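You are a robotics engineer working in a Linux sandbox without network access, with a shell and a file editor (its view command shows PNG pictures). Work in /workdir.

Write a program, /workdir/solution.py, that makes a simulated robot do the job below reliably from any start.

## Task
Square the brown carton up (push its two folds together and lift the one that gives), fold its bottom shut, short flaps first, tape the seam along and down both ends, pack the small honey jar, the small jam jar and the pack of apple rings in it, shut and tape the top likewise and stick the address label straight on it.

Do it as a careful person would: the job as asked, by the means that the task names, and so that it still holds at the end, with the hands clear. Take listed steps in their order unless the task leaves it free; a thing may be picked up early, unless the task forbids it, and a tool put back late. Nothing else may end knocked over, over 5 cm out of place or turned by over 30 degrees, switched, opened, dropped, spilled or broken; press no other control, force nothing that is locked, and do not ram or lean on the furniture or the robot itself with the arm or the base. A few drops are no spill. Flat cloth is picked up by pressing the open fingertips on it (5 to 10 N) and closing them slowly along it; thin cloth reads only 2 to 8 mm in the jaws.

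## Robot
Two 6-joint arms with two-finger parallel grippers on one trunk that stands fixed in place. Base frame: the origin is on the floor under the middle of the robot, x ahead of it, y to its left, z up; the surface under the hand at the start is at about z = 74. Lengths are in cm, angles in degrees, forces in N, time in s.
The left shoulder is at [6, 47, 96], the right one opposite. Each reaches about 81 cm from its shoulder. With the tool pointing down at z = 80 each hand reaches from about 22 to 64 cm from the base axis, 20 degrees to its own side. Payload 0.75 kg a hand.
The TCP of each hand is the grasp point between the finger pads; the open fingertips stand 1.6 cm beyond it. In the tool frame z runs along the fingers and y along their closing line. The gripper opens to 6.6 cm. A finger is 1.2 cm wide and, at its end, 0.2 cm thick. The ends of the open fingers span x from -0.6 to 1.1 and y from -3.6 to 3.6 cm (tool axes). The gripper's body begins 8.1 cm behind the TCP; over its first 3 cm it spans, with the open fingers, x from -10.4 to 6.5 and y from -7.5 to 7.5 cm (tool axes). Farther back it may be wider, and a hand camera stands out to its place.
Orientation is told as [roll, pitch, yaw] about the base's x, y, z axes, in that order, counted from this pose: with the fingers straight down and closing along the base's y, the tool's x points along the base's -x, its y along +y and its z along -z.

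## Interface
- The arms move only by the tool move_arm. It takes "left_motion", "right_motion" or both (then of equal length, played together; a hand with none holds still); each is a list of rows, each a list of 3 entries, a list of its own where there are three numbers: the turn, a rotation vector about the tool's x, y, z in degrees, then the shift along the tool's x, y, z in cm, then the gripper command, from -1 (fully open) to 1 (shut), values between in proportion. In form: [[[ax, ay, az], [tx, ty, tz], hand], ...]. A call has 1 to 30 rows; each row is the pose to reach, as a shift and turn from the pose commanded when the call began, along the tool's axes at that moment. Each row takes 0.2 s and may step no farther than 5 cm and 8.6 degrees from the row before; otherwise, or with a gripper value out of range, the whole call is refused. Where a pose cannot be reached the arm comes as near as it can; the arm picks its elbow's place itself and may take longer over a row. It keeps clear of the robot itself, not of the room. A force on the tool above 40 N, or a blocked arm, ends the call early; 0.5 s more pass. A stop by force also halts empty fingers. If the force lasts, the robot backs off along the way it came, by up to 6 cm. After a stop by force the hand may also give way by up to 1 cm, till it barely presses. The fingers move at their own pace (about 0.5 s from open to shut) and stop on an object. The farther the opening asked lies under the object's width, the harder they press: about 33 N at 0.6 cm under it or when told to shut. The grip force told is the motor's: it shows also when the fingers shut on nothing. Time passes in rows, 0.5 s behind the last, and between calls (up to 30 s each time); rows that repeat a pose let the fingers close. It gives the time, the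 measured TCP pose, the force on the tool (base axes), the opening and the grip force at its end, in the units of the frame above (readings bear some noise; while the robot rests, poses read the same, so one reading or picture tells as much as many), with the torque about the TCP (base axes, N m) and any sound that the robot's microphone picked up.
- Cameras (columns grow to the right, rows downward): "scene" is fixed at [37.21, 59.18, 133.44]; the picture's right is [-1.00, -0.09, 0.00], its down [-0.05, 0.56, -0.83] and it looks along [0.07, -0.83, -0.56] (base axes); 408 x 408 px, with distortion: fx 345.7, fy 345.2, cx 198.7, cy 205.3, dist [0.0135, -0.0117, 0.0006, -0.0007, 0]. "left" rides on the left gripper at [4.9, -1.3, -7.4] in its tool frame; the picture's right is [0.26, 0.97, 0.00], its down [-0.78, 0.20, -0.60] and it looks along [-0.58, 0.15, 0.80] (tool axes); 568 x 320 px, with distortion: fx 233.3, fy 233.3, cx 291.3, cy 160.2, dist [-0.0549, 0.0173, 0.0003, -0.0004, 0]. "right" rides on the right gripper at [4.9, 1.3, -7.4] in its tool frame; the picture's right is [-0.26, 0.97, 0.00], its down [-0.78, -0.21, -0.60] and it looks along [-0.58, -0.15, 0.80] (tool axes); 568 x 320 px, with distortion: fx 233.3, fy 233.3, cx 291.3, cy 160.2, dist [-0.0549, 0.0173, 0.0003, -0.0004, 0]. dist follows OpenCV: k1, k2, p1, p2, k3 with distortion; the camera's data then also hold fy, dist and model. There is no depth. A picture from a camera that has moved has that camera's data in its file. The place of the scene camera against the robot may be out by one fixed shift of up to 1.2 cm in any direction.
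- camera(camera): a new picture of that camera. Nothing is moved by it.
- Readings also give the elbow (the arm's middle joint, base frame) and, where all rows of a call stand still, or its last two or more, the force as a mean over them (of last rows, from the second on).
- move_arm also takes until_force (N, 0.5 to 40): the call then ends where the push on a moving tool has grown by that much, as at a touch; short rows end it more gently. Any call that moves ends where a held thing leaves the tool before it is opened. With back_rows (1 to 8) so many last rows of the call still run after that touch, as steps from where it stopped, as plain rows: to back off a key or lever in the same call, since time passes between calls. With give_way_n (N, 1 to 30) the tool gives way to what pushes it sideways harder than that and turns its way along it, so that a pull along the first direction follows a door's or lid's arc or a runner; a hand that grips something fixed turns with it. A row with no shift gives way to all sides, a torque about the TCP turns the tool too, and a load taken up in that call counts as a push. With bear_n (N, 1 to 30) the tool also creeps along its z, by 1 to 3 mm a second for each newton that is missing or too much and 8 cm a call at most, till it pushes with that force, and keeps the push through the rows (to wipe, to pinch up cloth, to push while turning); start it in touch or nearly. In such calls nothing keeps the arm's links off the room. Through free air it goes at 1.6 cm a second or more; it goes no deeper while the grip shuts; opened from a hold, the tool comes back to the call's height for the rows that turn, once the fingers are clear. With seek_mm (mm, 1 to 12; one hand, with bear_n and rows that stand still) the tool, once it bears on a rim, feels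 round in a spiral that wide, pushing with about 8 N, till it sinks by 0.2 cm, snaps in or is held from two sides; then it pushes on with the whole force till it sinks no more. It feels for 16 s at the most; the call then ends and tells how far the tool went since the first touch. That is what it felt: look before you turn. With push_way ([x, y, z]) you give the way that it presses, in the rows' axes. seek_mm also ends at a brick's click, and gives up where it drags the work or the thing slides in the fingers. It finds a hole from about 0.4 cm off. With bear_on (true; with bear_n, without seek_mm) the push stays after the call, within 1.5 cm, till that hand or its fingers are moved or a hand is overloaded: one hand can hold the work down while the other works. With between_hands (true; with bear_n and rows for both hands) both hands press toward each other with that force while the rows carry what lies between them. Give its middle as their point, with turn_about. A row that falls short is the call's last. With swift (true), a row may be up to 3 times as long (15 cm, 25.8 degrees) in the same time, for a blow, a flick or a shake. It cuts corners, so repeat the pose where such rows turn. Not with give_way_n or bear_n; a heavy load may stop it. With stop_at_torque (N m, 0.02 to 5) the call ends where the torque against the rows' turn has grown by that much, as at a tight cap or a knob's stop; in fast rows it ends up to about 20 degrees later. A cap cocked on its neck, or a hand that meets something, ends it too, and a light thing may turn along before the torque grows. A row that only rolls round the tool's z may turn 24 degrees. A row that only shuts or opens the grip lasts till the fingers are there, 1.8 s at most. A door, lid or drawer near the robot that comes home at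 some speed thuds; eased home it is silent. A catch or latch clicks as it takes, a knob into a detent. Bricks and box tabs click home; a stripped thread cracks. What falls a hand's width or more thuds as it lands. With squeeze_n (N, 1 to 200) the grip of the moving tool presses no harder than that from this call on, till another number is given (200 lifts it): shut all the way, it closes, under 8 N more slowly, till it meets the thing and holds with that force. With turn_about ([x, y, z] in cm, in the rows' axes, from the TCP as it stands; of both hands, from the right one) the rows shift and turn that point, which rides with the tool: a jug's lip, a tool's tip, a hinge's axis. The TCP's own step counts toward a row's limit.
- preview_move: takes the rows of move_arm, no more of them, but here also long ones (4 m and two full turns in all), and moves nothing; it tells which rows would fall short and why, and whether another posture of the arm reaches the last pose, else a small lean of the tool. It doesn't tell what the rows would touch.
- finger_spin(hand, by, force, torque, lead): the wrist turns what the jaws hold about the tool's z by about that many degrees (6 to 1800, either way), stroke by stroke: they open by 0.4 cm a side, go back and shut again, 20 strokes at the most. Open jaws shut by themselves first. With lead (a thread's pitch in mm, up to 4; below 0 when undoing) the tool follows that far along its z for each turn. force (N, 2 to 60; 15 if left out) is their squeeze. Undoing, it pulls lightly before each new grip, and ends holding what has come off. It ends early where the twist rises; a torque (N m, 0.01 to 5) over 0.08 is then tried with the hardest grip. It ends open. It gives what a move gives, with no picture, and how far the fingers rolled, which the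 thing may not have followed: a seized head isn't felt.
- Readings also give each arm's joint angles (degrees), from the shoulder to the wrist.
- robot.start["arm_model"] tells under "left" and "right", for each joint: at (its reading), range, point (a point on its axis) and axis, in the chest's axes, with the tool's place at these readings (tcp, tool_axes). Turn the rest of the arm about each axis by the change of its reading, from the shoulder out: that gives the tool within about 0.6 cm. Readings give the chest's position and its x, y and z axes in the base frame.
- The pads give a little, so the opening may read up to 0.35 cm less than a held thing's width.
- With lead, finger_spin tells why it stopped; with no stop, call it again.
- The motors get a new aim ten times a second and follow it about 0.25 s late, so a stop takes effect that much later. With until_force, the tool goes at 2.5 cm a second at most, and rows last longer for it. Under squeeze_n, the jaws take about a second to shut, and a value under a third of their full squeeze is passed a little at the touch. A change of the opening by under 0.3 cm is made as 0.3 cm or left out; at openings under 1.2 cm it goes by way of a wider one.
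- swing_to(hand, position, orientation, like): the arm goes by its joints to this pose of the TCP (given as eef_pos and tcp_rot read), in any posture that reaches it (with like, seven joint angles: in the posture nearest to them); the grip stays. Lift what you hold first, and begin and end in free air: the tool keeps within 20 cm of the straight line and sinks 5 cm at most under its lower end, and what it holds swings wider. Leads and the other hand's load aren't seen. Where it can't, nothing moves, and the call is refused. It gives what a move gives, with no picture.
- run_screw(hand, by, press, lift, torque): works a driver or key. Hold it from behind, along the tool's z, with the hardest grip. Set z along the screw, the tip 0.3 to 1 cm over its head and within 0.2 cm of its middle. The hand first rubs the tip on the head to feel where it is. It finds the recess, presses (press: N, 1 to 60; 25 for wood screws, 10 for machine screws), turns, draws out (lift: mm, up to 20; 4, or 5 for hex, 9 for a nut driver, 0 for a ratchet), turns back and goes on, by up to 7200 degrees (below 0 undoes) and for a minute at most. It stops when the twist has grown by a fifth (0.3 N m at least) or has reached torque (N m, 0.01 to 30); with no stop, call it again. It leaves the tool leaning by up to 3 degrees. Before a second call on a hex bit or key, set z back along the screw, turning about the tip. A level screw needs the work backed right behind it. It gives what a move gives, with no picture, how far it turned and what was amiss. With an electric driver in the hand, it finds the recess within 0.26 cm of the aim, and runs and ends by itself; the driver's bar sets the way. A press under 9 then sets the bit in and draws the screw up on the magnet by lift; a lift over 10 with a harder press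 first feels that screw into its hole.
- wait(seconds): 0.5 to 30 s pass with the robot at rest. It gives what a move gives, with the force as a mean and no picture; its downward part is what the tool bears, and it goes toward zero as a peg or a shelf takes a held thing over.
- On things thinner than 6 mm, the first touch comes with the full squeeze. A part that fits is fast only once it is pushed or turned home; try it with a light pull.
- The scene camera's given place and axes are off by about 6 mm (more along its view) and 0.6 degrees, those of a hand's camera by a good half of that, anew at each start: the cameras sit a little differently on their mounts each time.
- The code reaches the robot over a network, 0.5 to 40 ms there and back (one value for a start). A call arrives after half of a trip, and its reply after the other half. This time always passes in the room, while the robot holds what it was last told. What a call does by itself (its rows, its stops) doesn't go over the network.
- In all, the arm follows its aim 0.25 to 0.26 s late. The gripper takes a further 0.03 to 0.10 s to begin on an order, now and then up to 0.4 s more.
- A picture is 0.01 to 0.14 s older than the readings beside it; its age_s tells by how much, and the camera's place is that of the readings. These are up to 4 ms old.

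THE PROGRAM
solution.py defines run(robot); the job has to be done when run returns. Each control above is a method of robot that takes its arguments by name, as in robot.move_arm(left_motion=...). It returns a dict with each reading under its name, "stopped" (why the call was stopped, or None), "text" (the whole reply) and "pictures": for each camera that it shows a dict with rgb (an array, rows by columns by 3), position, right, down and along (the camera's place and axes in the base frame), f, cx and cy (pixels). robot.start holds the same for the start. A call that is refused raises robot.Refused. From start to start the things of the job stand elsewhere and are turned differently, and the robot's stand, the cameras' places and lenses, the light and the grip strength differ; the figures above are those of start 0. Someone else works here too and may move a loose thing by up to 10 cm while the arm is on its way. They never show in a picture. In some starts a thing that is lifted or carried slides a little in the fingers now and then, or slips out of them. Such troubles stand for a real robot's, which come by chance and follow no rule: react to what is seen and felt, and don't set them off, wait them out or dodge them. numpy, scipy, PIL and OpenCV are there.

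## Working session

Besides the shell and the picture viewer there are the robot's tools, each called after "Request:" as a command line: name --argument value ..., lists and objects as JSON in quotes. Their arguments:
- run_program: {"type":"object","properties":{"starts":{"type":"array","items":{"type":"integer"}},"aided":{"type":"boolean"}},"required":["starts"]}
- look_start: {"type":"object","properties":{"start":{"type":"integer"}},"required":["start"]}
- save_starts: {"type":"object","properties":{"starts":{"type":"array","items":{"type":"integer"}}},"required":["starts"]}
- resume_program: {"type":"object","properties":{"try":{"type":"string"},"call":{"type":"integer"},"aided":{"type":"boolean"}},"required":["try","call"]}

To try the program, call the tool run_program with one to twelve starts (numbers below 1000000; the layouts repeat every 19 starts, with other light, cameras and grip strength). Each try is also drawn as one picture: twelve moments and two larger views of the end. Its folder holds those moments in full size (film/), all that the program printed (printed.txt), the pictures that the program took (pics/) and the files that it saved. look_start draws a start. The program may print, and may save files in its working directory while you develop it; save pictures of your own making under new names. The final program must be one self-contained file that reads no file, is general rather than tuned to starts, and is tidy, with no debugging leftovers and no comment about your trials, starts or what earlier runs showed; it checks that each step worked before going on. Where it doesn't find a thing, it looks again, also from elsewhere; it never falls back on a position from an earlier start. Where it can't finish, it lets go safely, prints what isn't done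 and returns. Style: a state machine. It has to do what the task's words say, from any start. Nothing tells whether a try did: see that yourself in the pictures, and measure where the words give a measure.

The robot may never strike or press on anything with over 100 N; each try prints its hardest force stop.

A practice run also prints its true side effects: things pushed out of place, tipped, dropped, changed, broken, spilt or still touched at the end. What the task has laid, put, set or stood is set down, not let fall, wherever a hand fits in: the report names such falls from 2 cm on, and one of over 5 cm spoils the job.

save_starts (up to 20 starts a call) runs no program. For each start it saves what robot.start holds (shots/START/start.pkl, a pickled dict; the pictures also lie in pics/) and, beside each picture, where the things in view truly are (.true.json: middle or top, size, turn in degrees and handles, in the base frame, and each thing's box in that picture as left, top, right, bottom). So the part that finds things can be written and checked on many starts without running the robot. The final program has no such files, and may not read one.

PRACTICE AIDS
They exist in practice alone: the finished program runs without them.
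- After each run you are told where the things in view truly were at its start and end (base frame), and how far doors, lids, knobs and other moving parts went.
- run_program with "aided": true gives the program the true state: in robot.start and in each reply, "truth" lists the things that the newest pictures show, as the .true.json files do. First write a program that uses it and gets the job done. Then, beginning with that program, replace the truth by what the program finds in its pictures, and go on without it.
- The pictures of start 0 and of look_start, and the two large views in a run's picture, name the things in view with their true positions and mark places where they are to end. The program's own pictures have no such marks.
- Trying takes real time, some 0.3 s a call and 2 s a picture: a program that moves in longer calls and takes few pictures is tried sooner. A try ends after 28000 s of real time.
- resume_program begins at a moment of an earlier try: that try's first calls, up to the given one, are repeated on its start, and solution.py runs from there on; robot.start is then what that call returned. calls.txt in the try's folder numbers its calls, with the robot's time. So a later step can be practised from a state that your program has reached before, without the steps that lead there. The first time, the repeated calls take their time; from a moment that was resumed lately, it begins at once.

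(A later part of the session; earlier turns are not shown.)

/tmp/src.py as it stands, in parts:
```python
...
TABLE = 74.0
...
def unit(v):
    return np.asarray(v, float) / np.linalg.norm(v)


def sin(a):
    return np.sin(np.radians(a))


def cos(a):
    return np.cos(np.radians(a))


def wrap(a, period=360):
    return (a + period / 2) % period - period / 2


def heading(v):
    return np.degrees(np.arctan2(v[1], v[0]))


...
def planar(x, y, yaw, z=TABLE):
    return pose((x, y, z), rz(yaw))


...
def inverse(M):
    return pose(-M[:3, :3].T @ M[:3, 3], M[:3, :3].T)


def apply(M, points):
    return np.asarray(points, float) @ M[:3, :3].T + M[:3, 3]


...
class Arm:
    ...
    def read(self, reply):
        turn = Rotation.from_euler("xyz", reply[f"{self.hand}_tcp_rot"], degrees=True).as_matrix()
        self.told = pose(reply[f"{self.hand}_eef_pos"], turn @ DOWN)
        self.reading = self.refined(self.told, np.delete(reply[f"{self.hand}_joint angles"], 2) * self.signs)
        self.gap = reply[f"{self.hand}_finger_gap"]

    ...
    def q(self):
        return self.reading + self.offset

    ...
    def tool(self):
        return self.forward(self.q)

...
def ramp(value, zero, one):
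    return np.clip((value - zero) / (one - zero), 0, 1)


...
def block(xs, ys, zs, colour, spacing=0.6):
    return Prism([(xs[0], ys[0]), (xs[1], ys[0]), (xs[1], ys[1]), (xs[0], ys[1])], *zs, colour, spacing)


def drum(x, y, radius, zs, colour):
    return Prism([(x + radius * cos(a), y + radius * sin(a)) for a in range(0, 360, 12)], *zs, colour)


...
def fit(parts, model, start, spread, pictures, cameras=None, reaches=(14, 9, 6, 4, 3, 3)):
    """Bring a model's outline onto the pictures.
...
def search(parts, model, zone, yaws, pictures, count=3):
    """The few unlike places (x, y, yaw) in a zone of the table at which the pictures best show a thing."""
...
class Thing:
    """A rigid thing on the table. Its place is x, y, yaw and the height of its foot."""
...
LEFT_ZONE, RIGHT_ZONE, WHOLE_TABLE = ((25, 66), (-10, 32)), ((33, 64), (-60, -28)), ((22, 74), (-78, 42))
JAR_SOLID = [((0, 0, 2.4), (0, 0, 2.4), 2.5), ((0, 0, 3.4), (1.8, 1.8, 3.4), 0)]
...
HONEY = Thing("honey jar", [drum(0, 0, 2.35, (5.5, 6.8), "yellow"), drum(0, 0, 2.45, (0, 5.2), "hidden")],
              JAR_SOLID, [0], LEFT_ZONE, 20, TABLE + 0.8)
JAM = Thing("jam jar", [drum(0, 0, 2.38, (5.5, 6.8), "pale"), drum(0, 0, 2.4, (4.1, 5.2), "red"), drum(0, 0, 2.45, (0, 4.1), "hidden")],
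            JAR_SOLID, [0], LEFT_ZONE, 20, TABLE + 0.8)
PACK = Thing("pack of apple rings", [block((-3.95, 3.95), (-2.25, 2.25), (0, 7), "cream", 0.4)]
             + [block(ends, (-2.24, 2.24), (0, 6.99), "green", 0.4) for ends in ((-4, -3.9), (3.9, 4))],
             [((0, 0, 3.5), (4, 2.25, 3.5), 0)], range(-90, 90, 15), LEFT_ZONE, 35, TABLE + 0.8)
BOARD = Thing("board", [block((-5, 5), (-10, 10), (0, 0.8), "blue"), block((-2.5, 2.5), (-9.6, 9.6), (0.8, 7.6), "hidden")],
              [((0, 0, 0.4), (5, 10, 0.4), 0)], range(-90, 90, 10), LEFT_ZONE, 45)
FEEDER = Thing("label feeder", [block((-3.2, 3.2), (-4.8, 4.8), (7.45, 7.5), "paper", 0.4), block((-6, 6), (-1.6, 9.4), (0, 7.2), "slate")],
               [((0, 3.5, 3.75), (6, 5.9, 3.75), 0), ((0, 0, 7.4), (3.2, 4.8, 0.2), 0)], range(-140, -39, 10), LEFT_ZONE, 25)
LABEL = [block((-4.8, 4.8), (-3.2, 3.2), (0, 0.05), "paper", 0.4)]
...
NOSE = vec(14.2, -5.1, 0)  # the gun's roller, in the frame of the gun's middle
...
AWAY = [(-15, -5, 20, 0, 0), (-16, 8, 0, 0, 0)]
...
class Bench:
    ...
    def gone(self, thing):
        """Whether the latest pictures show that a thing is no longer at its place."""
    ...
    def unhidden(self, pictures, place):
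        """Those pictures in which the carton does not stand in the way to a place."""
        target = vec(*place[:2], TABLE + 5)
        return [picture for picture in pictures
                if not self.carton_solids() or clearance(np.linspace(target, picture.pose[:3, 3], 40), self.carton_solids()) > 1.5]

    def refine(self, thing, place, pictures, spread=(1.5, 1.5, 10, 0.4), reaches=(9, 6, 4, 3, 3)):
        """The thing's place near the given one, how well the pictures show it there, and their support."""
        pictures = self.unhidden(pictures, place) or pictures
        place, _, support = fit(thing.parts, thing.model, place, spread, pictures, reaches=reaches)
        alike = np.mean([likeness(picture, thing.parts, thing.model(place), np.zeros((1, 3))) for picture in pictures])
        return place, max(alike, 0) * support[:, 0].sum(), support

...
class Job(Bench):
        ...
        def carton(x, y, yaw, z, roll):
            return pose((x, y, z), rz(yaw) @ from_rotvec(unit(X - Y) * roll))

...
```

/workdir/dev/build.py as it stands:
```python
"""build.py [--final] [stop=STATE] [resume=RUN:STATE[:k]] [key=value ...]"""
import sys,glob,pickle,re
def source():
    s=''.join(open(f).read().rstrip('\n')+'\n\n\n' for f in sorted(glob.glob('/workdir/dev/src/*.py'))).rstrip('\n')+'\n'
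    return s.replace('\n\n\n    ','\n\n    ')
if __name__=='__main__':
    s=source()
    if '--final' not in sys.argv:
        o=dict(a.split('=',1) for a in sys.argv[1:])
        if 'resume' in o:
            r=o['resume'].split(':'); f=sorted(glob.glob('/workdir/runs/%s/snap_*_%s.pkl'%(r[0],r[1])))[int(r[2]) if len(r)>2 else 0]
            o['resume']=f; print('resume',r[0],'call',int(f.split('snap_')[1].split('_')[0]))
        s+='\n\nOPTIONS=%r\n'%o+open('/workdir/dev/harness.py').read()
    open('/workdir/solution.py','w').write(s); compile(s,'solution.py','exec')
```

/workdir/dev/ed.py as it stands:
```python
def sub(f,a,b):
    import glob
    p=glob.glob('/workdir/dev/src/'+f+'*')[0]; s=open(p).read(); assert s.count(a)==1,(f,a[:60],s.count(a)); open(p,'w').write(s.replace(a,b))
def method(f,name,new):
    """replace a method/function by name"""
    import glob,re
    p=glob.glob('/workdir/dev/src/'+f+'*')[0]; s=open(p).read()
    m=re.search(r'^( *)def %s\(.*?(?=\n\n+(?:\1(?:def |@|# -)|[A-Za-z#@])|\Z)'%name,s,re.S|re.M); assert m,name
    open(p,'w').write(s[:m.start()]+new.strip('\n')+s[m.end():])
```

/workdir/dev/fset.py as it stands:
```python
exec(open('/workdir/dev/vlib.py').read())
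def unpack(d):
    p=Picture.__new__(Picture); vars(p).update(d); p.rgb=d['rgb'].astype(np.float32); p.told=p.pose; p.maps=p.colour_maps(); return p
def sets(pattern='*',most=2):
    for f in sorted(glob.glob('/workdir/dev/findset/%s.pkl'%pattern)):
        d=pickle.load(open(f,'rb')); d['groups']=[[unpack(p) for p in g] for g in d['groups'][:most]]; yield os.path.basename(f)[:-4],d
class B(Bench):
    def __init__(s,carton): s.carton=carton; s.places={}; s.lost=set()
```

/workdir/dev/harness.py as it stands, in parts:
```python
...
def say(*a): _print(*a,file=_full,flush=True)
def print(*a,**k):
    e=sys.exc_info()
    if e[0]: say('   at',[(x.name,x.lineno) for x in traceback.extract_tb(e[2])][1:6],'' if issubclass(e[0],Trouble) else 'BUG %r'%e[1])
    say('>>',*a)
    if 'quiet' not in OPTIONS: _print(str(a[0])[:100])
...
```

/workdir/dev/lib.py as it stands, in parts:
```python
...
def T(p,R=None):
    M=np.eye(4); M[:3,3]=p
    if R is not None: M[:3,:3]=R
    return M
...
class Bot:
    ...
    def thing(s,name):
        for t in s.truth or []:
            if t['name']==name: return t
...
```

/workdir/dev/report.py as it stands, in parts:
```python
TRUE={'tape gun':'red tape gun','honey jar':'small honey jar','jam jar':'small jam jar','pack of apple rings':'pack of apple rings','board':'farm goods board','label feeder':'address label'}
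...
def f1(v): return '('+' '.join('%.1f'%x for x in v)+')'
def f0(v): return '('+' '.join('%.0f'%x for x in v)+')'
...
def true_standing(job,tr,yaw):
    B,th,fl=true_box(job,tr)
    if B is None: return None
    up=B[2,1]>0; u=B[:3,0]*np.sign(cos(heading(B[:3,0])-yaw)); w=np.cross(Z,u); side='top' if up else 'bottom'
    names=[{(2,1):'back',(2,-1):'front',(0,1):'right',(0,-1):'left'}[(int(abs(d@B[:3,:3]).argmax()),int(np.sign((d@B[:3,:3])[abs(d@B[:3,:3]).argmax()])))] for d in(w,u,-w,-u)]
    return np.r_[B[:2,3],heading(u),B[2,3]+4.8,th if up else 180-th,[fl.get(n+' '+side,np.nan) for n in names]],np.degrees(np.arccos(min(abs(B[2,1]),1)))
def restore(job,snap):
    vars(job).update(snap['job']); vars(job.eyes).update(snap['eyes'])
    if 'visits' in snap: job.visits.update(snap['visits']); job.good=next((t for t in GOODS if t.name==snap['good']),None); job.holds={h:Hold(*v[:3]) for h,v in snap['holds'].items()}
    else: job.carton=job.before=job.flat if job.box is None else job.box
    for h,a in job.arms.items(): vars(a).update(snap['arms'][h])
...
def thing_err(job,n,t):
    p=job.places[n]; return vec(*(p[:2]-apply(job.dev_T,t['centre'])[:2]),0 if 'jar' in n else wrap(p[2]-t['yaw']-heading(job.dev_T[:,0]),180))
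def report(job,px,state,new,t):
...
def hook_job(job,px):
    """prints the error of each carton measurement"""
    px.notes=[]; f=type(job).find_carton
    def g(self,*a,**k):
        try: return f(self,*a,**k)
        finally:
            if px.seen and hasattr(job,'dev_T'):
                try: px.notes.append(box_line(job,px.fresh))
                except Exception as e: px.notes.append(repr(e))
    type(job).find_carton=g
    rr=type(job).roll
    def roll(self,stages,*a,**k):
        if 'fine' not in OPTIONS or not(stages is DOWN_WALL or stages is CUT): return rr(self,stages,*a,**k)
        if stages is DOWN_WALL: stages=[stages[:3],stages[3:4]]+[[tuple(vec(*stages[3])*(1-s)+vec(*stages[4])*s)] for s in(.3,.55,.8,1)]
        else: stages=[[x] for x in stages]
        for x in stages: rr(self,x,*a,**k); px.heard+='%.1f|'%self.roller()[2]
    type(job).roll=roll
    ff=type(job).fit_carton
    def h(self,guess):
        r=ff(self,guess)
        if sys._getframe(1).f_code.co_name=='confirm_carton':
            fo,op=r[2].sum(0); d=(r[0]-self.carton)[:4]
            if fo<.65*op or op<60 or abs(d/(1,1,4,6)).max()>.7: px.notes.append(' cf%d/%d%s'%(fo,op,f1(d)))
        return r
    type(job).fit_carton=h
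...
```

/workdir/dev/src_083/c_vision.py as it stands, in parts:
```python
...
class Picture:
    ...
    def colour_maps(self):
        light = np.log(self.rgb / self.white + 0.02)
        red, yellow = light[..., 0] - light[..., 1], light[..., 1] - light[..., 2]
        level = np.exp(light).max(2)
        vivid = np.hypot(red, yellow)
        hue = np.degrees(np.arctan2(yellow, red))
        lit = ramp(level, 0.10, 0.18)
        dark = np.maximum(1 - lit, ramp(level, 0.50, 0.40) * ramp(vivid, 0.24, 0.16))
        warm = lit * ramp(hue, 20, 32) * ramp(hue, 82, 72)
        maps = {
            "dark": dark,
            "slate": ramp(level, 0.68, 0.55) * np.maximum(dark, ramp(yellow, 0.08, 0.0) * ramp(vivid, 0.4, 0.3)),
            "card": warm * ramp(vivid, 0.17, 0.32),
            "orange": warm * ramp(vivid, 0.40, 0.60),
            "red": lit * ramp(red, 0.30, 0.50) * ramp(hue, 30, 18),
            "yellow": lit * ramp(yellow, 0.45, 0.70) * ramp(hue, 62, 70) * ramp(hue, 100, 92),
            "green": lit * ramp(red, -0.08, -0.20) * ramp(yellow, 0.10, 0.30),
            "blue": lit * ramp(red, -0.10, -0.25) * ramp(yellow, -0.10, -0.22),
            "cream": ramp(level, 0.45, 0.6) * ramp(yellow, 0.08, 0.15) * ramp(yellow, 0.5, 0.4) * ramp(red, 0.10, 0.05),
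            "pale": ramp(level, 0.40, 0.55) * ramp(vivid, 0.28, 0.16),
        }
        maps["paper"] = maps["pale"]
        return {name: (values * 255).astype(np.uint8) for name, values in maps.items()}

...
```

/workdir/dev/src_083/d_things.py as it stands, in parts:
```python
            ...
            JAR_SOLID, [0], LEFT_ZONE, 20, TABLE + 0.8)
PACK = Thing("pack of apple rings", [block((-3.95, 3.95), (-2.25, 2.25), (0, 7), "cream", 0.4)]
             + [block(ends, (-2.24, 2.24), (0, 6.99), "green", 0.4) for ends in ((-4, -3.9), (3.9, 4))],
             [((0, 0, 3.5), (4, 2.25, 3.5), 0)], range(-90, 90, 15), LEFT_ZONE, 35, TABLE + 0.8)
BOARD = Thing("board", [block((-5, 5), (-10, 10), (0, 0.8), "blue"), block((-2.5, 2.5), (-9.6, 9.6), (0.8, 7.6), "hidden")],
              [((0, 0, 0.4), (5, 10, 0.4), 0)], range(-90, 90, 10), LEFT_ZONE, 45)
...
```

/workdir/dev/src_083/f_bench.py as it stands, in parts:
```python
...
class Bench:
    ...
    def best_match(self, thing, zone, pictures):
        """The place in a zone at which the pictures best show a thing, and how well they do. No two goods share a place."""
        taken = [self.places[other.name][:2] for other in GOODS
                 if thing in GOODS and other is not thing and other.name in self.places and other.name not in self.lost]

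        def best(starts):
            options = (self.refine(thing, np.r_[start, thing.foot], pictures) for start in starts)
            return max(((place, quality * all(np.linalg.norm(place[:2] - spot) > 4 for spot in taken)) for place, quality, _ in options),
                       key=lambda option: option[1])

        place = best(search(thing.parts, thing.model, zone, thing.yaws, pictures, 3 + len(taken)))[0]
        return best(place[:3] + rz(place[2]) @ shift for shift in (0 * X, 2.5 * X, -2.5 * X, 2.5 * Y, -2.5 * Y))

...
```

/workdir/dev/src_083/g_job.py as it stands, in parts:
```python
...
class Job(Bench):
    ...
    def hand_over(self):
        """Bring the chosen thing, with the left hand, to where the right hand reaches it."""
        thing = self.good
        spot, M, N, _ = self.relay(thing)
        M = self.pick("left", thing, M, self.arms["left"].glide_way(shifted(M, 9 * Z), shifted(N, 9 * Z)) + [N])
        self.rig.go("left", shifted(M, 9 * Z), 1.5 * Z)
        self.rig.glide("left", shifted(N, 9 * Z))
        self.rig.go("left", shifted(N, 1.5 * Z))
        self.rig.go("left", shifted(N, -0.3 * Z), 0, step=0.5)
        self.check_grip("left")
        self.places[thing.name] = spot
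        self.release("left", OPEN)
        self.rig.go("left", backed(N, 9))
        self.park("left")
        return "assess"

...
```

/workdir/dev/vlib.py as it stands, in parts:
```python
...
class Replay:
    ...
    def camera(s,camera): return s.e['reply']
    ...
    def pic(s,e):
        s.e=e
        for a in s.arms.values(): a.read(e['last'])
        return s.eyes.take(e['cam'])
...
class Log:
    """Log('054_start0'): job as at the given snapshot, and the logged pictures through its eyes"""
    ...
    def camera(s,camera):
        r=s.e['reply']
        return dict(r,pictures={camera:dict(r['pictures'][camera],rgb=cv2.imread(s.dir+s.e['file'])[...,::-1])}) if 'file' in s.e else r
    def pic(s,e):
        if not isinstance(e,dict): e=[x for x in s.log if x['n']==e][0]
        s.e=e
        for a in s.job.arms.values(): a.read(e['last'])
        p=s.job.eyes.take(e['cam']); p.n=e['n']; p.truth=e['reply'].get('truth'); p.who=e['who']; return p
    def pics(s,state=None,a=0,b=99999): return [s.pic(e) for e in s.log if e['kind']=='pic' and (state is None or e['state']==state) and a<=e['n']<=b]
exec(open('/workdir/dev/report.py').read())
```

```bash
cd /workdir && python3 - <<'EOF'
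exec(open('/workdir/dev/ed.py').read())
sub('c','''            "cream": ramp(level, 0.45, 0.6) * ramp(yellow, 0.08, 0.15) * ramp(yellow, 0.5, 0.4) * ramp(red, 0.10, 0.05),
''','''            "cream": ramp(red, 0.10, 0.05) * ramp(yellow, 0.5, 0.4) * np.maximum(ramp(level, 0.45, 0.6) * ramp(yellow, 0.08, 0.15), bright),
''')
sub('c','''        warm = lit *''','''        bright = ramp(level, 1.04, 1.10) * ramp(yellow, -0.08, -0.03)
        warm = lit *''')
sub('d','''PACK = Thing("pack of apple rings", [block((-3.95, 3.95), (-2.25, 2.25), (0, 7), "cream", 0.4)]
             + [block(ends, (-2.24, 2.24), (0, 6.99), "green", 0.4) for ends in ((-4, -3.9), (3.9, 4))],
             [((0, 0, 3.5), (4, 2.25, 3.5), 0)], range(-90, 90, 15), LEFT_ZONE, 35, TABLE + 0.8)''',
'''PACK = Thing("pack of apple rings",
             [block((-3.95, 3.95), (-2.25, 2.25), (0, 7), "cream", 0.4), drum(2.26, -0.47, 1.13, (6.5, 7.01), "red")]
             + [block(ends, (-2.24, 2.24), (0, 6.99), "green", 0.4) for ends in ((-4, -3.9), (3.9, 4))],
             [((0, 0, 3.5), (4, 2.25, 3.5), 0)], range(-180, 180, 20), LEFT_ZONE, 35, TABLE + 0.8)''')
EOF
cat > dev/feval.py <<'EOF'
"""feval.py part(0/1) THING..: quality at truth, best_match result, best false"""
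exec(open('/workdir/dev/fset.py').read())
for i,(run,d) in enumerate(sets(most=2)):
    if i%2!=int(sys.argv[1]) or run in('069_start32','083_start309'): continue
    for P in d['groups']:
        b=B(d['carton']); out=[]
        for t in [globals()[n] for n in sys.argv[2:]]:
            true=d['places'][t.name]; place,q,sup=b.refine(t,true,P); false=0; t0=time.time()
            S=search(t.parts,t.model,t.zone,t.yaws,P,5); R=[b.refine(t,np.r_[s,t.foot],P) for s in S]
            def ok(p): return np.linalg.norm(p[:2]-true[:2])<1.5 and (len(t.yaws)==1 or abs(wrap(p[2]-true[2],180 if t is BOARD else 360))<12)
            found=max([r[1] for r in R[:3] if ok(r[0])],default=-1); F=[r for r in R if not ok(r[0])]; far=max([r[1] for r in F if np.linalg.norm(r[0][:2]-true[:2])>4],default=0); near=max([r[1] for r in F if np.linalg.norm(r[0][:2]-true[:2])<=4],default=0)
            out.append('%s %3.0f/%3.0f near%3.0f far%3.0f sh%.2f d%.1f'%(t.name[:3],q,found,near,far,sup[:,0].sum()/max(sup[:,1].sum(),1),np.linalg.norm(place[:2]-true[:2])))
        print(run[:3],run[9:].ljust(3),' | '.join(out),flush=True)
EOF
(python3 dev/feval.py 0 PACK > /tmp/f0 2>&1 & python3 dev/feval.py 1 PACK > /tmp/f1 2>&1; wait; sort /tmp/f0 /tmp/f1 | paste - -)
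```

```text
069 17  pac 482/484 near215 far  2 sh0.88 d0.0	069 19  pac 488/488 near194 far  0 sh0.88 d0.1
069 20  pac 356/356 near157 far  8 sh0.89 d0.0	069 21  pac 344/345 near162 far  0 sh0.94 d0.0
069 22  pac 450/448 near200 far  4 sh0.92 d0.0	069 23  pac 289/289 near118 far 21 sh0.88 d0.0
069 28  pac 382/381 near192 far  0 sh0.86 d0.0	069 29  pac 331/331 near144 far 21 sh0.94 d0.1
069 30  pac 332/331 near118 far  4 sh0.84 d0.0	069 35  pac  80/ -1 near  0 far 47 sh0.70 d0.0
069 6   pac 321/320 near147 far  9 sh0.84 d0.0	074 20  pac 348/348 near157 far  7 sh0.88 d0.0
074 21  pac 339/337 near156 far  0 sh0.93 d0.0	074 24  pac 528/531 near237 far  0 sh0.88 d0.0
074 26  pac 455/454 near223 far  0 sh0.91 d0.0	074 27  pac 555/556 near250 far  0 sh0.89 d0.0
074 28  pac 355/356 near168 far  0 sh0.85 d0.0	074 29  pac 345/345 near143 far 22 sh0.94 d0.0
074 31  pac 453/454 near162 far  0 sh0.87 d0.0	074 33  pac 442/443 near213 far  0 sh0.92 d0.0
074 34  pac 341/342 near144 far  1 sh0.82 d0.0	074 37  pac 425/426 near180 far  0 sh0.88 d0.0
074 51  pac 439/439 near172 far  8 sh0.87 d0.0	076 200 pac 158/159 near  0 far 37 sh0.79 d0.0
076 201 pac 130/130 near 51 far  0 sh0.93 d0.0	076 201 pac 153/153 near 78 far  0 sh0.86 d0.0
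076 202 pac 320/319 near122 far 22 sh0.85 d0.0	076 203 pac 452/452 near179 far 16 sh0.88 d0.0
076 204 pac 295/293 near173 far 26 sh0.90 d0.0	076 205 pac 225/225 near 83 far  0 sh0.79 d0.0
076 205 pac 282/282 near117 far  0 sh0.91 d0.0	076 206 pac  47/ -1 near  0 far 31 sh0.75 d0.1
076 206 pac 125/124 near 64 far 27 sh0.74 d0.0	076 207 pac 507/510 near242 far  3 sh0.87 d0.0
076 208 pac 383/384 near136 far  0 sh0.91 d0.0	076 209 pac 337/337 near135 far  6 sh0.94 d0.0
076 210 pac 285/284 near103 far 35 sh0.88 d0.0	076 211 pac 102/ 40 near 66 far  0 sh0.96 d0.0
083 300 pac 227/226 near 83 far 27 sh0.80 d0.0	083 301 pac  61/ 61 near 25 far  7 sh0.88 d0.1
083 301 pac 149/150 near 57 far  2 sh0.86 d0.0	083 302 pac 604/606 near300 far  5 sh0.90 d0.0
083 303 pac 306/306 near 82 far  5 sh0.93 d0.0	083 303 pac 417/418 near177 far  0 sh0.89 d0.1
083 304 pac 284/284 near126 far  0 sh0.99 d0.0	083 305 pac 304/304 near120 far 15 sh0.82 d0.0
083 306 pac 138/138 near 70 far  5 sh0.90 d0.0	083 307 pac 142/141 near 43 far  0 sh0.75 d0.0
083 307 pac 234/235 near 56 far  0 sh0.80 d0.1	083 308 pac 511/511 near232 far  0 sh0.89 d0.0
083 310 pac  92/ -1 near  0 far 40 sh0.79 d0.1	083 310 pac 125/126 near 61 far 25 sh0.78 d0.1
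083 311 pac 178/178 near105 far  0 sh1.00 d0.0	
```

```bash
cd /workdir && python3 - <<'EOF'
exec(open('/workdir/dev/ed.py').read())
sub('d','range(-180, 180, 20), LEFT_ZONE, 35, TABLE + 0.8)','range(-180, 180, 20), LEFT_ZONE, 110, TABLE + 0.8)')
sub('f','for shift in (0 * X, 2.5 * X, -2.5 * X, 2.5 * Y, -2.5 * Y))','for shift in (0 * X, 2.5 * X, -2.5 * X, 2.5 * Y, -2.5 * Y, 180 * Z))')
sub('g','''        self.places[thing.name] = spot
''','''        turn = heading((N @ inverse(M))[:3, 0])
        self.places[thing.name] = np.r_[spot[:2], wrap(self.places[thing.name][2] + turn), spot[3]]
''')
EOF
(python3 dev/feval.py 0 HONEY JAM FEEDER BOARD > /tmp/f0 2>&1 & python3 dev/feval.py 1 HONEY JAM FEEDER BOARD > /tmp/f1 2>&1; wait; sort /tmp/f0 /tmp/f1 | sed -e 's/ sh[0-9.]* d[0-9.]*//g' -e 's/near/n/g' -e 's/far/f/g')
```

```text
069 17  hon  35/ 36 n  0 f  0 | jam  75/ 78 n  0 f  5 | lab 104/104 n 77 f  0 | boa 119/119 n  0 f 91
069 19  hon  71/ 70 n  0 f  0 | jam  80/ 78 n  0 f 27 | lab 110/110 n 42 f 10 | boa 159/159 n  0 f101
069 20  hon  78/ 78 n  0 f  0 | jam 105/104 n  0 f 10 | lab 323/324 n121 f 52 | boa 140/140 n  0 f 84
069 21  hon  60/ 63 n  0 f  0 | jam  77/ 74 n  0 f 12 | lab  79/ 75 n 31 f  0 | boa 125/125 n  0 f 73
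069 22  hon  55/ 53 n  0 f  0 | jam 105/109 n  0 f  8 | lab 232/232 n 84 f 18 | boa 190/190 n  0 f 95
069 23  hon  34/ 36 n  0 f  0 | jam  73/ 73 n  0 f 12 | lab 239/239 n 92 f 70 | boa 124/124 n  0 f 80
069 28  hon  73/ 74 n  0 f  0 | jam  63/ 62 n  0 f 13 | lab  39/ 38 n 24 f 18 | boa 176/176 n  0 f 95
069 29  hon  60/ 61 n  0 f  0 | jam  71/ 70 n  0 f 13 | lab 336/342 n131 f  0 | boa 105/105 n 33 f 53
069 30  hon  63/ 63 n  0 f  0 | jam  75/ 75 n  0 f  9 | lab 197/197 n 40 f 41 | boa 195/195 n  0 f 91
069 35  hon  61/ 61 n  0 f  0 | jam  83/ -1 n  0 f 20 | lab 493/492 n154 f 94 | boa 160/160 n  0 f 95
069 6   hon  55/ 56 n  0 f  0 | jam 100/ 98 n  0 f 10 | lab 235/235 n 59 f  5 | boa 133/133 n  0 f 87
074 20  hon  81/ 82 n  0 f  0 | jam 104/104 n  0 f 13 | lab 333/333 n152 f 52 | boa 141/141 n  0 f 86
074 21  hon  59/ 61 n  0 f  0 | jam  76/ 71 n  0 f 13 | lab  76/ 73 n 30 f  0 | boa 125/127 n  0 f 71
074 24  hon  86/ 89 n  0 f  0 | jam  65/ 67 n  0 f  9 | lab 198/198 n 45 f 39 | boa 143/143 n 66 f 54
074 26  hon  55/ 58 n  0 f  0 | jam  73/ 73 n  0 f 22 | lab 174/176 n 57 f 16 | boa 152/153 n  0 f107
074 27  hon  69/ 69 n  0 f  0 | jam  82/ 84 n  0 f  8 | lab 238/238 n 88 f 12 | boa 145/145 n  0 f 93
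074 28  hon  69/ 71 n  0 f  0 | jam  77/ 74 n  0 f 15 | lab  38/ 38 n 37 f 12 | boa 197/197 n  0 f120
074 29  hon  60/ 62 n  0 f  0 | jam  69/ 70 n  0 f 13 | lab 327/327 n 77 f  0 | boa 104/104 n 33 f 54
074 31  hon  68/ 67 n  0 f  0 | jam 101/103 n  0 f 10 | lab 163/162 n 33 f 12 | boa 165/164 n  0 f 96
074 33  hon  76/ 72 n  0 f  0 | jam  89/ 90 n  0 f 15 | lab 240/239 n 89 f138 | boa 199/199 n  0 f 96
074 34  hon  84/ 83 n  0 f  0 | jam  83/ 84 n  0 f  8 | lab 321/323 n151 f 94 | boa 124/124 n  0 f 76
074 37  hon  78/ 79 n  0 f  0 | jam  89/ 92 n  0 f  4 | lab 168/167 n 34 f 43 | boa 158/158 n  0 f113
074 51  hon  89/ 86 n  0 f  0 | jam  98/101 n  0 f  6 | lab 152/153 n 93 f 18 | boa 110/110 n  0 f 64
076 200 hon  40/ 42 n  0 f  0 | jam 107/104 n  0 f 13 | lab 506/506 n150 f 14 | boa 148/146 n 65 f105
076 201 hon  15/ 14 n  0 f  0 | jam  52/ 51 n  0 f  9 | lab 242/240 n 92 f  9 | boa  76/ 76 n  0 f 43
076 201 hon  15/ 14 n  0 f  0 | jam  27/ 27 n  0 f  7 | lab 160/160 n 17 f 45 | boa  63/ 63 n 22 f 76
076 202 hon  61/ 61 n  0 f  0 | jam  91/ 92 n  0 f 15 | lab 477/476 n189 f 12 | boa 145/149 n  0 f 88
076 203 hon  38/ 38 n  0 f  0 | jam  83/ 80 n  0 f  4 | lab 402/403 n118 f 40 | boa 150/150 n  0 f104
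076 204 hon  79/ 81 n  0 f  0 | jam  96/ 98 n  0 f 10 | lab 429/430 n 54 f123 | boa 121/121 n  0 f 97
076 205 hon  20/ 20 n  0 f  0 | jam  63/ 63 n  0 f 13 | lab 328/328 n115 f 23 | boa 114/114 n  0 f 91
076 205 hon  37/ 34 n  0 f  0 | jam  44/ 44 n  0 f 11 | lab 235/235 n141 f  9 | boa  58/ 58 n  0 f 48
076 206 hon  59/ 58 n  0 f  0 | jam  94/ 87 n  0 f 13 | lab 516/516 n148 f 68 | boa 102/102 n  0 f 61
076 206 hon  61/ 61 n  0 f  0 | jam  69/ 69 n  0 f 15 | lab 478/478 n 86 f 63 | boa  77/ 77 n  0 f 49
076 207 hon  62/ 61 n  0 f  0 | jam  79/ 79 n  0 f  4 | lab 359/362 n 95 f 48 | boa 122/122 n  0 f 90
076 208 hon  29/ 31 n  0 f  0 | jam  95/ 94 n  0 f 18 | lab 369/370 n121 f  0 | boa 132/131 n 42 f119
076 209 hon  58/ 57 n  0 f  0 | jam  91/ 89 n  0 f 25 | lab 364/363 n110 f 66 | boa 127/127 n  0 f116
076 210 hon  23/ 23 n  0 f  0 | jam  86/ 86 n  0 f 17 | lab 430/429 n 97 f 10 | boa  91/ 91 n 34 f 74
076 211 hon  44/ 43 n  0 f  0 | jam  37/ 35 n  0 f  7 | lab 220/220 n 67 f 43 | boa 121/121 n  0 f 79
083 300 hon  39/ 39 n  0 f  0 | jam  75/ 72 n  0 f 15 | lab 349/350 n121 f 44 | boa 111/111 n 88 f 90
083 301 hon  49/ 48 n  0 f  0 | jam  40/ 40 n  0 f  9 | lab 374/375 n157 f  0 | boa  65/ 65 n 14 f 46
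083 301 hon  61/ 59 n  0 f  0 | jam  51/ 50 n  0 f 15 | lab 512/512 n204 f 56 | boa  57/ 57 n  0 f 38
083 302 hon  65/ 63 n  0 f  0 | jam  89/ 92 n  0 f 10 | lab 338/339 n147 f 68 | boa 124/125 n  0 f 96
083 303 hon  23/ 24 n  0 f  0 | jam  89/ 88 n  0 f  3 | lab 386/385 n137 f  0 | boa 145/145 n 46 f126
083 303 hon  43/ 43 n  0 f  0 | jam  75/ 76 n  0 f  7 | lab 367/366 n130 f 40 | boa 114/114 n  0 f 75
083 304 hon  59/ 58 n  0 f  0 | jam 101/ 98 n  0 f 20 | lab 265/266 n 68 f 64 | boa 127/129 n  0 f111
083 305 hon  25/ 25 n  0 f  0 | jam 101/103 n  0 f 12 | lab 362/362 n 87 f  0 | boa  93/ 94 n 30 f 83
083 306 hon  59/ 55 n  0 f  0 | jam  56/ 58 n  0 f 13 | lab 185/185 n 90 f 49 | boa 128/128 n 56 f 77
083 307 hon  26/ 26 n  0 f  0 | jam  66/ 65 n  0 f  2 | lab 308/310 n 93 f  0 | boa 101/101 n  0 f 68
083 307 hon  38/ 38 n  0 f  0 | jam  94/ 92 n  0 f  4 | lab 431/432 n151 f 31 | boa 116/116 n  0 f 76
083 308 hon  27/ 28 n  0 f  0 | jam 106/106 n  0 f 31 | lab 362/356 n157 f 53 | boa 150/150 n  0 f121
083 310 hon  38/ 37 n  0 f  0 | jam  86/ 86 n  0 f 10 | lab 381/385 n105 f 21 | boa 164/164 n  0 f137
083 310 hon  41/ 39 n  0 f  0 | jam  73/ 72 n  0 f 13 | lab 389/389 n 85 f 29 | boa 158/158 n  0 f 72
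083 311 hon  82/ 86 n  0 f  0 | jam  81/ 80 n  0 f  5 | lab 322/321 n 93 f 30 | boa 157/157 n  0 f122
```

```bash
cd /workdir && python3 - <<'EOF'
exec(open('/workdir/dev/ed.py').read())
sub('d','''              JAR_SOLID, [0], LEFT_ZONE, 20, TABLE + 0.8)
JAM''','''              JAR_SOLID, [0], LEFT_ZONE, 12, TABLE + 0.8)
JAM''')
sub('d','range(-140, -39, 10), LEFT_ZONE, 25)','range(-140, -39, 10), LEFT_ZONE, 70)')
EOF
cat > /tmp/t5.py <<'EOF'
exec(open('/workdir/dev/vlib.py').read())
runs=sorted(d.split('/')[-1] for r in('074','076') for d in glob.glob('/workdir/runs/%s_start*'%r))[int(sys.argv[1])::2]
for run in runs:
    S=sorted(glob.glob('/workdir/runs/%s/snap_*.pkl'%run)); lg=Log(run,'assess',1); job=lg.job; out=[]; G=[]
    for f,g in zip(S,S[1:]):
        sn=pickle.load(open(f,'rb')); st=sn['state']; nx=pickle.load(open(g,'rb'))
        if PACK.name not in sn['job']['places']: continue
        restore(job,sn); es=[e for e in lg.log if sn['n']<e['n']<=nx['n'] and e['kind']=='pic']
        t=sn['seen'].get(PACK.name); p=job.places[PACK.name].copy()
        if abs(wrap(p[2]-t['yaw']))>90 and np.linalg.norm(p[:2]-t['centre'][:2])<3: p[2]+=180
        if st in('hand_over','put_in') and sn['good']==PACK.name:
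            P=[lg.pic(e) for e in es[:2]]; t=[x for q in P for x in q.truth if x['name']==PACK.name]
            if not t: out.append('unseen'); continue
            t=t[-1]
            if abs(wrap(p[2]-t['yaw']))>90: p[2]+=180
            place,_,sup=job.refine(PACK,p,P,(1,1,5,.1),(14,9,6,4,3)); job.places[PACK.name]=place
            e=thing_err(job,PACK.name,t); out.append('%s %d/%d err%s'%(st[0],*sup[-1],f1(e)))
        if st=='assess' and es and nx['job']['carton'] is not None:
            job.carton=nx['job']['carton']; job.pictures=[lg.pic(e) for e in es[:3]]; t=[x for q in job.pictures for x in q.truth if x['name']==PACK.name]
            if t and abs(wrap(p[2]-t[-1]['yaw']))>90: p[2]+=180
            job.places[PACK.name]=p; P=job.unhidden(job.pictures,p)
            if P:
                place,_,sup=fit(PACK.parts,PACK.model,p,(1,1,5,.1),P,reaches=(6,4,3)); sh=[a/b for a,b in sup if b>=12]
                if sh: G.append('%d%s'%(100*max(sh),'!' if job.gone(PACK) else '')+('*' if PACK.name in nx['job']['lost'] else ''))
    print(run[:3],run[9:],' '.join(out),'| gone',' '.join(g for g in G if not g.isdigit() or int(g)<70),flush=True)
EOF
(python3 /tmp/t5.py 0 > /tmp/f0 2>&1 & python3 /tmp/t5.py 1 > /tmp/f1 2>&1; wait; sort /tmp/f0 /tmp/f1)
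```

```text
074 20 h 113/137 err(0.1 0.0 0.7) p 122/130 err(-0.1 -0.0 0.0) | gone 
074 21 p 116/130 err(-0.1 -0.1 0.8) | gone 
074 24  | gone 
074 26 h 119/123 err(-0.2 0.2 1.1) p 107/117 err(-0.0 -0.1 1.5) | gone 
074 27 h 121/133 err(0.1 0.2 -0.2) p 110/116 err(-0.0 -0.1 -1.0) | gone 
074 28 p 111/128 err(-0.1 0.0 0.3) | gone 
074 29 h 117/127 err(-0.0 0.3 1.3) p 108/123 err(0.2 0.0 0.1) | gone 59 67 64 68
074 31 h 103/129 err(0.0 0.1 -2.0) p 9/138 err(-6.9 2.4 -6.0) h 86/101 err(-0.1 0.2 -0.3) p 124/134 err(-0.0 -0.1 -0.1) | gone 
074 33 h 85/89 err(0.3 0.0 -1.0) p 125/123 err(-0.1 -0.1 -0.8) | gone 
074 34 h 119/123 err(-0.1 0.2 -0.3) p 118/120 err(-0.0 -0.0 -1.1) | gone 
074 37 h 114/128 err(-0.2 0.1 0.2) p 98/119 err(-0.1 -0.3 -0.1) | gone 
074 51 h 122/135 err(-0.0 -0.0 -0.1) p 121/117 err(0.1 0.0 0.0) | gone 
076 200 h 121/134 err(0.0 0.2 -0.3) p 119/123 err(0.0 -0.1 -0.9) | gone 
076 201 h 119/122 err(0.0 0.1 0.2) p 117/105 err(0.0 -0.1 0.3) | gone 55 61 69 69
076 202 h 113/134 err(-0.2 0.1 -1.3) p 123/125 err(-0.1 -0.2 -0.8) | gone 
076 203 h 96/111 err(-0.0 0.1 -0.1) p 89/106 err(-0.2 -0.2 -0.7) | gone 
076 204 h 93/97 err(-0.0 -0.1 -1.1) p 124/119 err(0.0 0.1 0.1) | gone 34!*
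076 205 h 122/122 err(-0.0 0.2 -0.4) p 117/122 err(0.0 0.0 -0.9) | gone 
076 206 h 106/115 err(0.0 0.2 2.0) p 123/134 err(-0.0 0.0 0.0) | gone 69 68 69 69 68 69 68 68 68
076 207 h 112/130 err(-0.1 -0.0 -1.6) p 115/125 err(0.1 -0.2 0.1) | gone 
076 208 h 115/129 err(0.0 0.1 -0.9) p 122/122 err(0.1 0.0 0.4) | gone 
076 209 h 120/134 err(-0.0 0.1 0.2) p 103/120 err(-0.2 0.0 -0.3) | gone 
076 210 h 121/139 err(0.1 0.0 0.2) p 118/132 err(-0.0 -0.0 -1.6) | gone 
076 211  | gone 
```

```bash
cd /workdir; cat > /tmp/t6.py <<'EOF'
exec(open('/workdir/dev/vlib.py').read())
lg=Log('074_start29','tape',2); job=lg.job
for e in lg.log:
    if e['kind']=='pic' and (e['state'] in('tape',) or e['n']<100):
        for t in e['reply']['truth']:
            if 'gun' in t['name'] and (e['n']>700 or 84<e['n']<90): print(e['n'],e['cam'],t)
print([t for t in lg.tr.values() if t['name'] in('brown carton','brown carton left wall')])
EOF
python3 /tmp/t6.py; grep -n "def box_truth" -A22 dev/lib.py; grep -E 'tape>return' runs/066_start17/full.txt runs/076_start201/full.txt runs/069_start23/full.txt
```

```text
88 right {'name': 'red tape gun', 'centre': [43.1, -37.3, 76.9], 'size': [30.7, 12.5, 5.8], 'yaw': 10.0, 'tilt': 0, 'foot_top_z': [74.0, 79.8], 'handles': [[34.1, -40.6, 76.9]]}
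712 scene {'name': 'red tape gun', 'centre': [57.6, -39.0, 94.1], 'size': [30.7, 12.5, 5.8], 'yaw': 129.0, 'tilt': 90, 'foot_top_z': [78.3, 109.9], 'handles': [[60.6, -42.6, 102.4]]}
714 right {'name': 'red tape gun', 'centre': [57.7, -39.0, 94.1], 'size': [30.7, 12.5, 5.8], 'yaw': 129.0, 'tilt': 90, 'foot_top_z': [78.4, 109.9], 'handles': [[60.6, -42.6, 102.4]]}
[{'name': 'brown carton', 'centre': [44.9, -12.8, 79.0], 'size': [20.0, 9.6, 0.4], 'yaw': -50.0, 'tilt': 90, 'foot_top_z': [74.2, 83.8]}, {'name': 'brown carton left wall', 'centre': [32.8, -9.7, 79.0], 'moves': 'turns', 'axis': [0.0, 0.0, -1.0], 'pivot': [27.6, -14.4, 79.0], 'now': 89.7, 'shut_open': [90.0, 0.0]}]
227:def box_truth(b):
228-    tr=cstate(b,pr=False); th=[tr[k]['now'] for k in('left wall','right wall') if k in tr]+[180-tr[k]['now'] for k in('back wall',) if k in tr]
229-    th=th[0] if th else 90; W=walls(th); a=[];p=[]
230-    for n,t in tr.items():
231-        w=n.split()
232-        if n=='': a.append(W['front'][:3,3]); p.append(t['centre'])
233-        elif n.endswith('wall'): a.append(W[w[0]][:3,3]); p.append(t['centre'])
234-        elif n.endswith('flap'):
235-            sg=1 if w[1]=='top' else -1; h=4.8 if w[0] in('front','back') else 4.42; f=np.radians(t['now'])
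236-            a+=[ap(W[w[0]],[0,sg*(h+3.58*np.cos(f)),3.58*np.sin(f)]),ap(W[w[0]],[0,sg*h,0])]; p+=[t['centre'],t['pivot']]
237-    if len(a)<4: return None,th
238-    return kabsch(a,p),th
239-def bshow(b,tag=''):
240-    B,th=box_truth(b); tr=cstate(b,pr=False)
241-    s=' '.join('%s%s=%.0f'%(n[0].upper(),n.split()[1][0],t['now']) for n,t in sorted(tr.items(),key=lambda x:x[0].split()[1:]+x[0].split()[:1]) if n.endswith('flap'))
242-    print(b.n,tag,'th%.0f'%th,s,*(() if B is None else (np.round(B[:3,3],1),'u',B[:3,0],'v',B[:3,1])))
243-    return B
244-
245-def sc(a): return np.sin(np.radians(a)),np.cos(np.radians(a))
246-def rim(b,tag):
247-    b.pic('scene'); B=bshow(b,tag); u=unit(B[:3,0]*A(1,1,0)); u=u*np.sign(u@A(1,-1,0))
248-    return T(B[:3,3]+Z*4.8,np.column_stack([u,np.cross(Z,u),Z]))
249-def DRY(b): return type(b.r).__name__=='Fake'
runs/066_start17/full.txt:311 14m tape>return_gun ..r.r..r.rrrr....rrr.rr..r.s...
runs/066_start17/full.txt:378 18m tape>return_gun ..r.r..r.rrr....rrr.rr..r.s...
runs/076_start201/full.txt:372 14m tape>return_gun ..r.r...rrrr....rrrr.rr..r.rr..s.
runs/076_start201/full.txt:910 34m tape>return_gun ..r.rr...rrr....rrrr.rr..r.rsr..s.
runs/076_start201/full.txt:985 38m tape>return_gun ..r.r...rrrr....rrr.rr..r.rsr..s.
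runs/069_start23/full.txt:456 19m tape>return_gun ..r.r...rrrr....rrr.rr..r.rr..s.
runs/069_start23/full.txt:834 36m tape>return_gun ..r.rr...rrrr....rrr.rr..r.rrsr.r.s.
runs/069_start23/full.txt:905 41m tape>return_gun ..r.r...rrrr....rrr.rr..r.rrsr.s..
```

```bash
cd /workdir && python3 - <<'EOF'
s=open('/workdir/dev/report.py').read()
a=s.index("    def roll(self,stages,*a,**k):"); b=s.index("    type(job).roll=roll")
s=s[:a]+'''    def roll(self,stages,*a,**k):
        if 'fine' not in OPTIONS or px.state!='tape' or stages is AWAY: return rr(self,stages,*a,**k)
        for i,x in enumerate(stages):
            n=len(self.rig.heard); rr(self,[x],*a,**(k if i==len(stages)-1 else {})); trace(self,px,x,self.rig.heard[n:])
'''+s[b:]+'''
def trace(job,px,x,heard):
    try:
        F=job.frame; tr={t['name']:t for t in px.camera(camera='scene')['truth']}
        if 'red tape gun' not in tr: tr.update({t['name']:t for t in px.camera(camera='right')['truth']})
        G=inverse(F)@job.arms['right'].tool@job.gun_held; t=heading((np.column_stack([-Z,X,-Y]).T@G[:3,:3])[:,0])
        s='     g%s is%s t%.0f F%s gap%.2f'%(f1(x),f1(apply(G,NOSE)),t,f0(F[:3,:3].T@px.last['right_force']),job.arms['right'].gap)
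        c=true_standing(job,tr,job.carton[2])
        if c is not None and 'red tape gun' in tr:
            c,tilt=c; T=inverse(planar(*c[:4]))@job.dev_T; g=tr['red tape gun']; o,h=apply(T,g['centre']),apply(T,g['handles'][0])
            d=unit(o-h); n=unit(-Y+d*d[1]); e=np.cross(n,d); a=np.degrees(np.arctan2(1.7,9.44)); gx,gy=d*cos(a)-e*sin(a),e*cos(a)+d*sin(a)
            s+=' TRUE%s t%.0f box%s%s'%(f1(o+gx*NOSE[0]+gy*NOSE[1]),np.degrees(np.arctan2(gx[0],-gx[2])),f1(np.r_[apply(inverse(F),c[[0,1,3]]),c[2]-job.carton[2]]),' TILT%.1f'%tilt if tilt>1 else '')
        say(s,''.join(w[0] for w in heard))
    except Exception as e: say('     trace',repr(e))
'''
open('/workdir/dev/report.py','w').write(s)
EOF
cat > /tmp/t7.py <<'EOF'
exec(open('/workdir/dev/vlib.py').read())
lg=Log('074_start29','tape',2); job=lg.job; say=print
e=[e for e in lg.log if e['n']==712][0]; job.arms['right'].read(e['last'])
class P: last=e['last']; camera=lambda s,camera:e['reply']
trace(job,P(),(15,3,-40,0,0),['rip'])
EOF
python3 /tmp/t7.py; python3 dev/build.py quiet=1 fine=2 minutes=100 stop=take_label
```

```text
     g(15.0 3.0 -40.0 0.0 0.0) is(15.1 -0.2 2.4) t-40 F(-10 -8 -7) gap2.16 TRUE(15.2 0.0 2.6) t-40 box(-0.2 0.1 0.0 -0.1) r
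```

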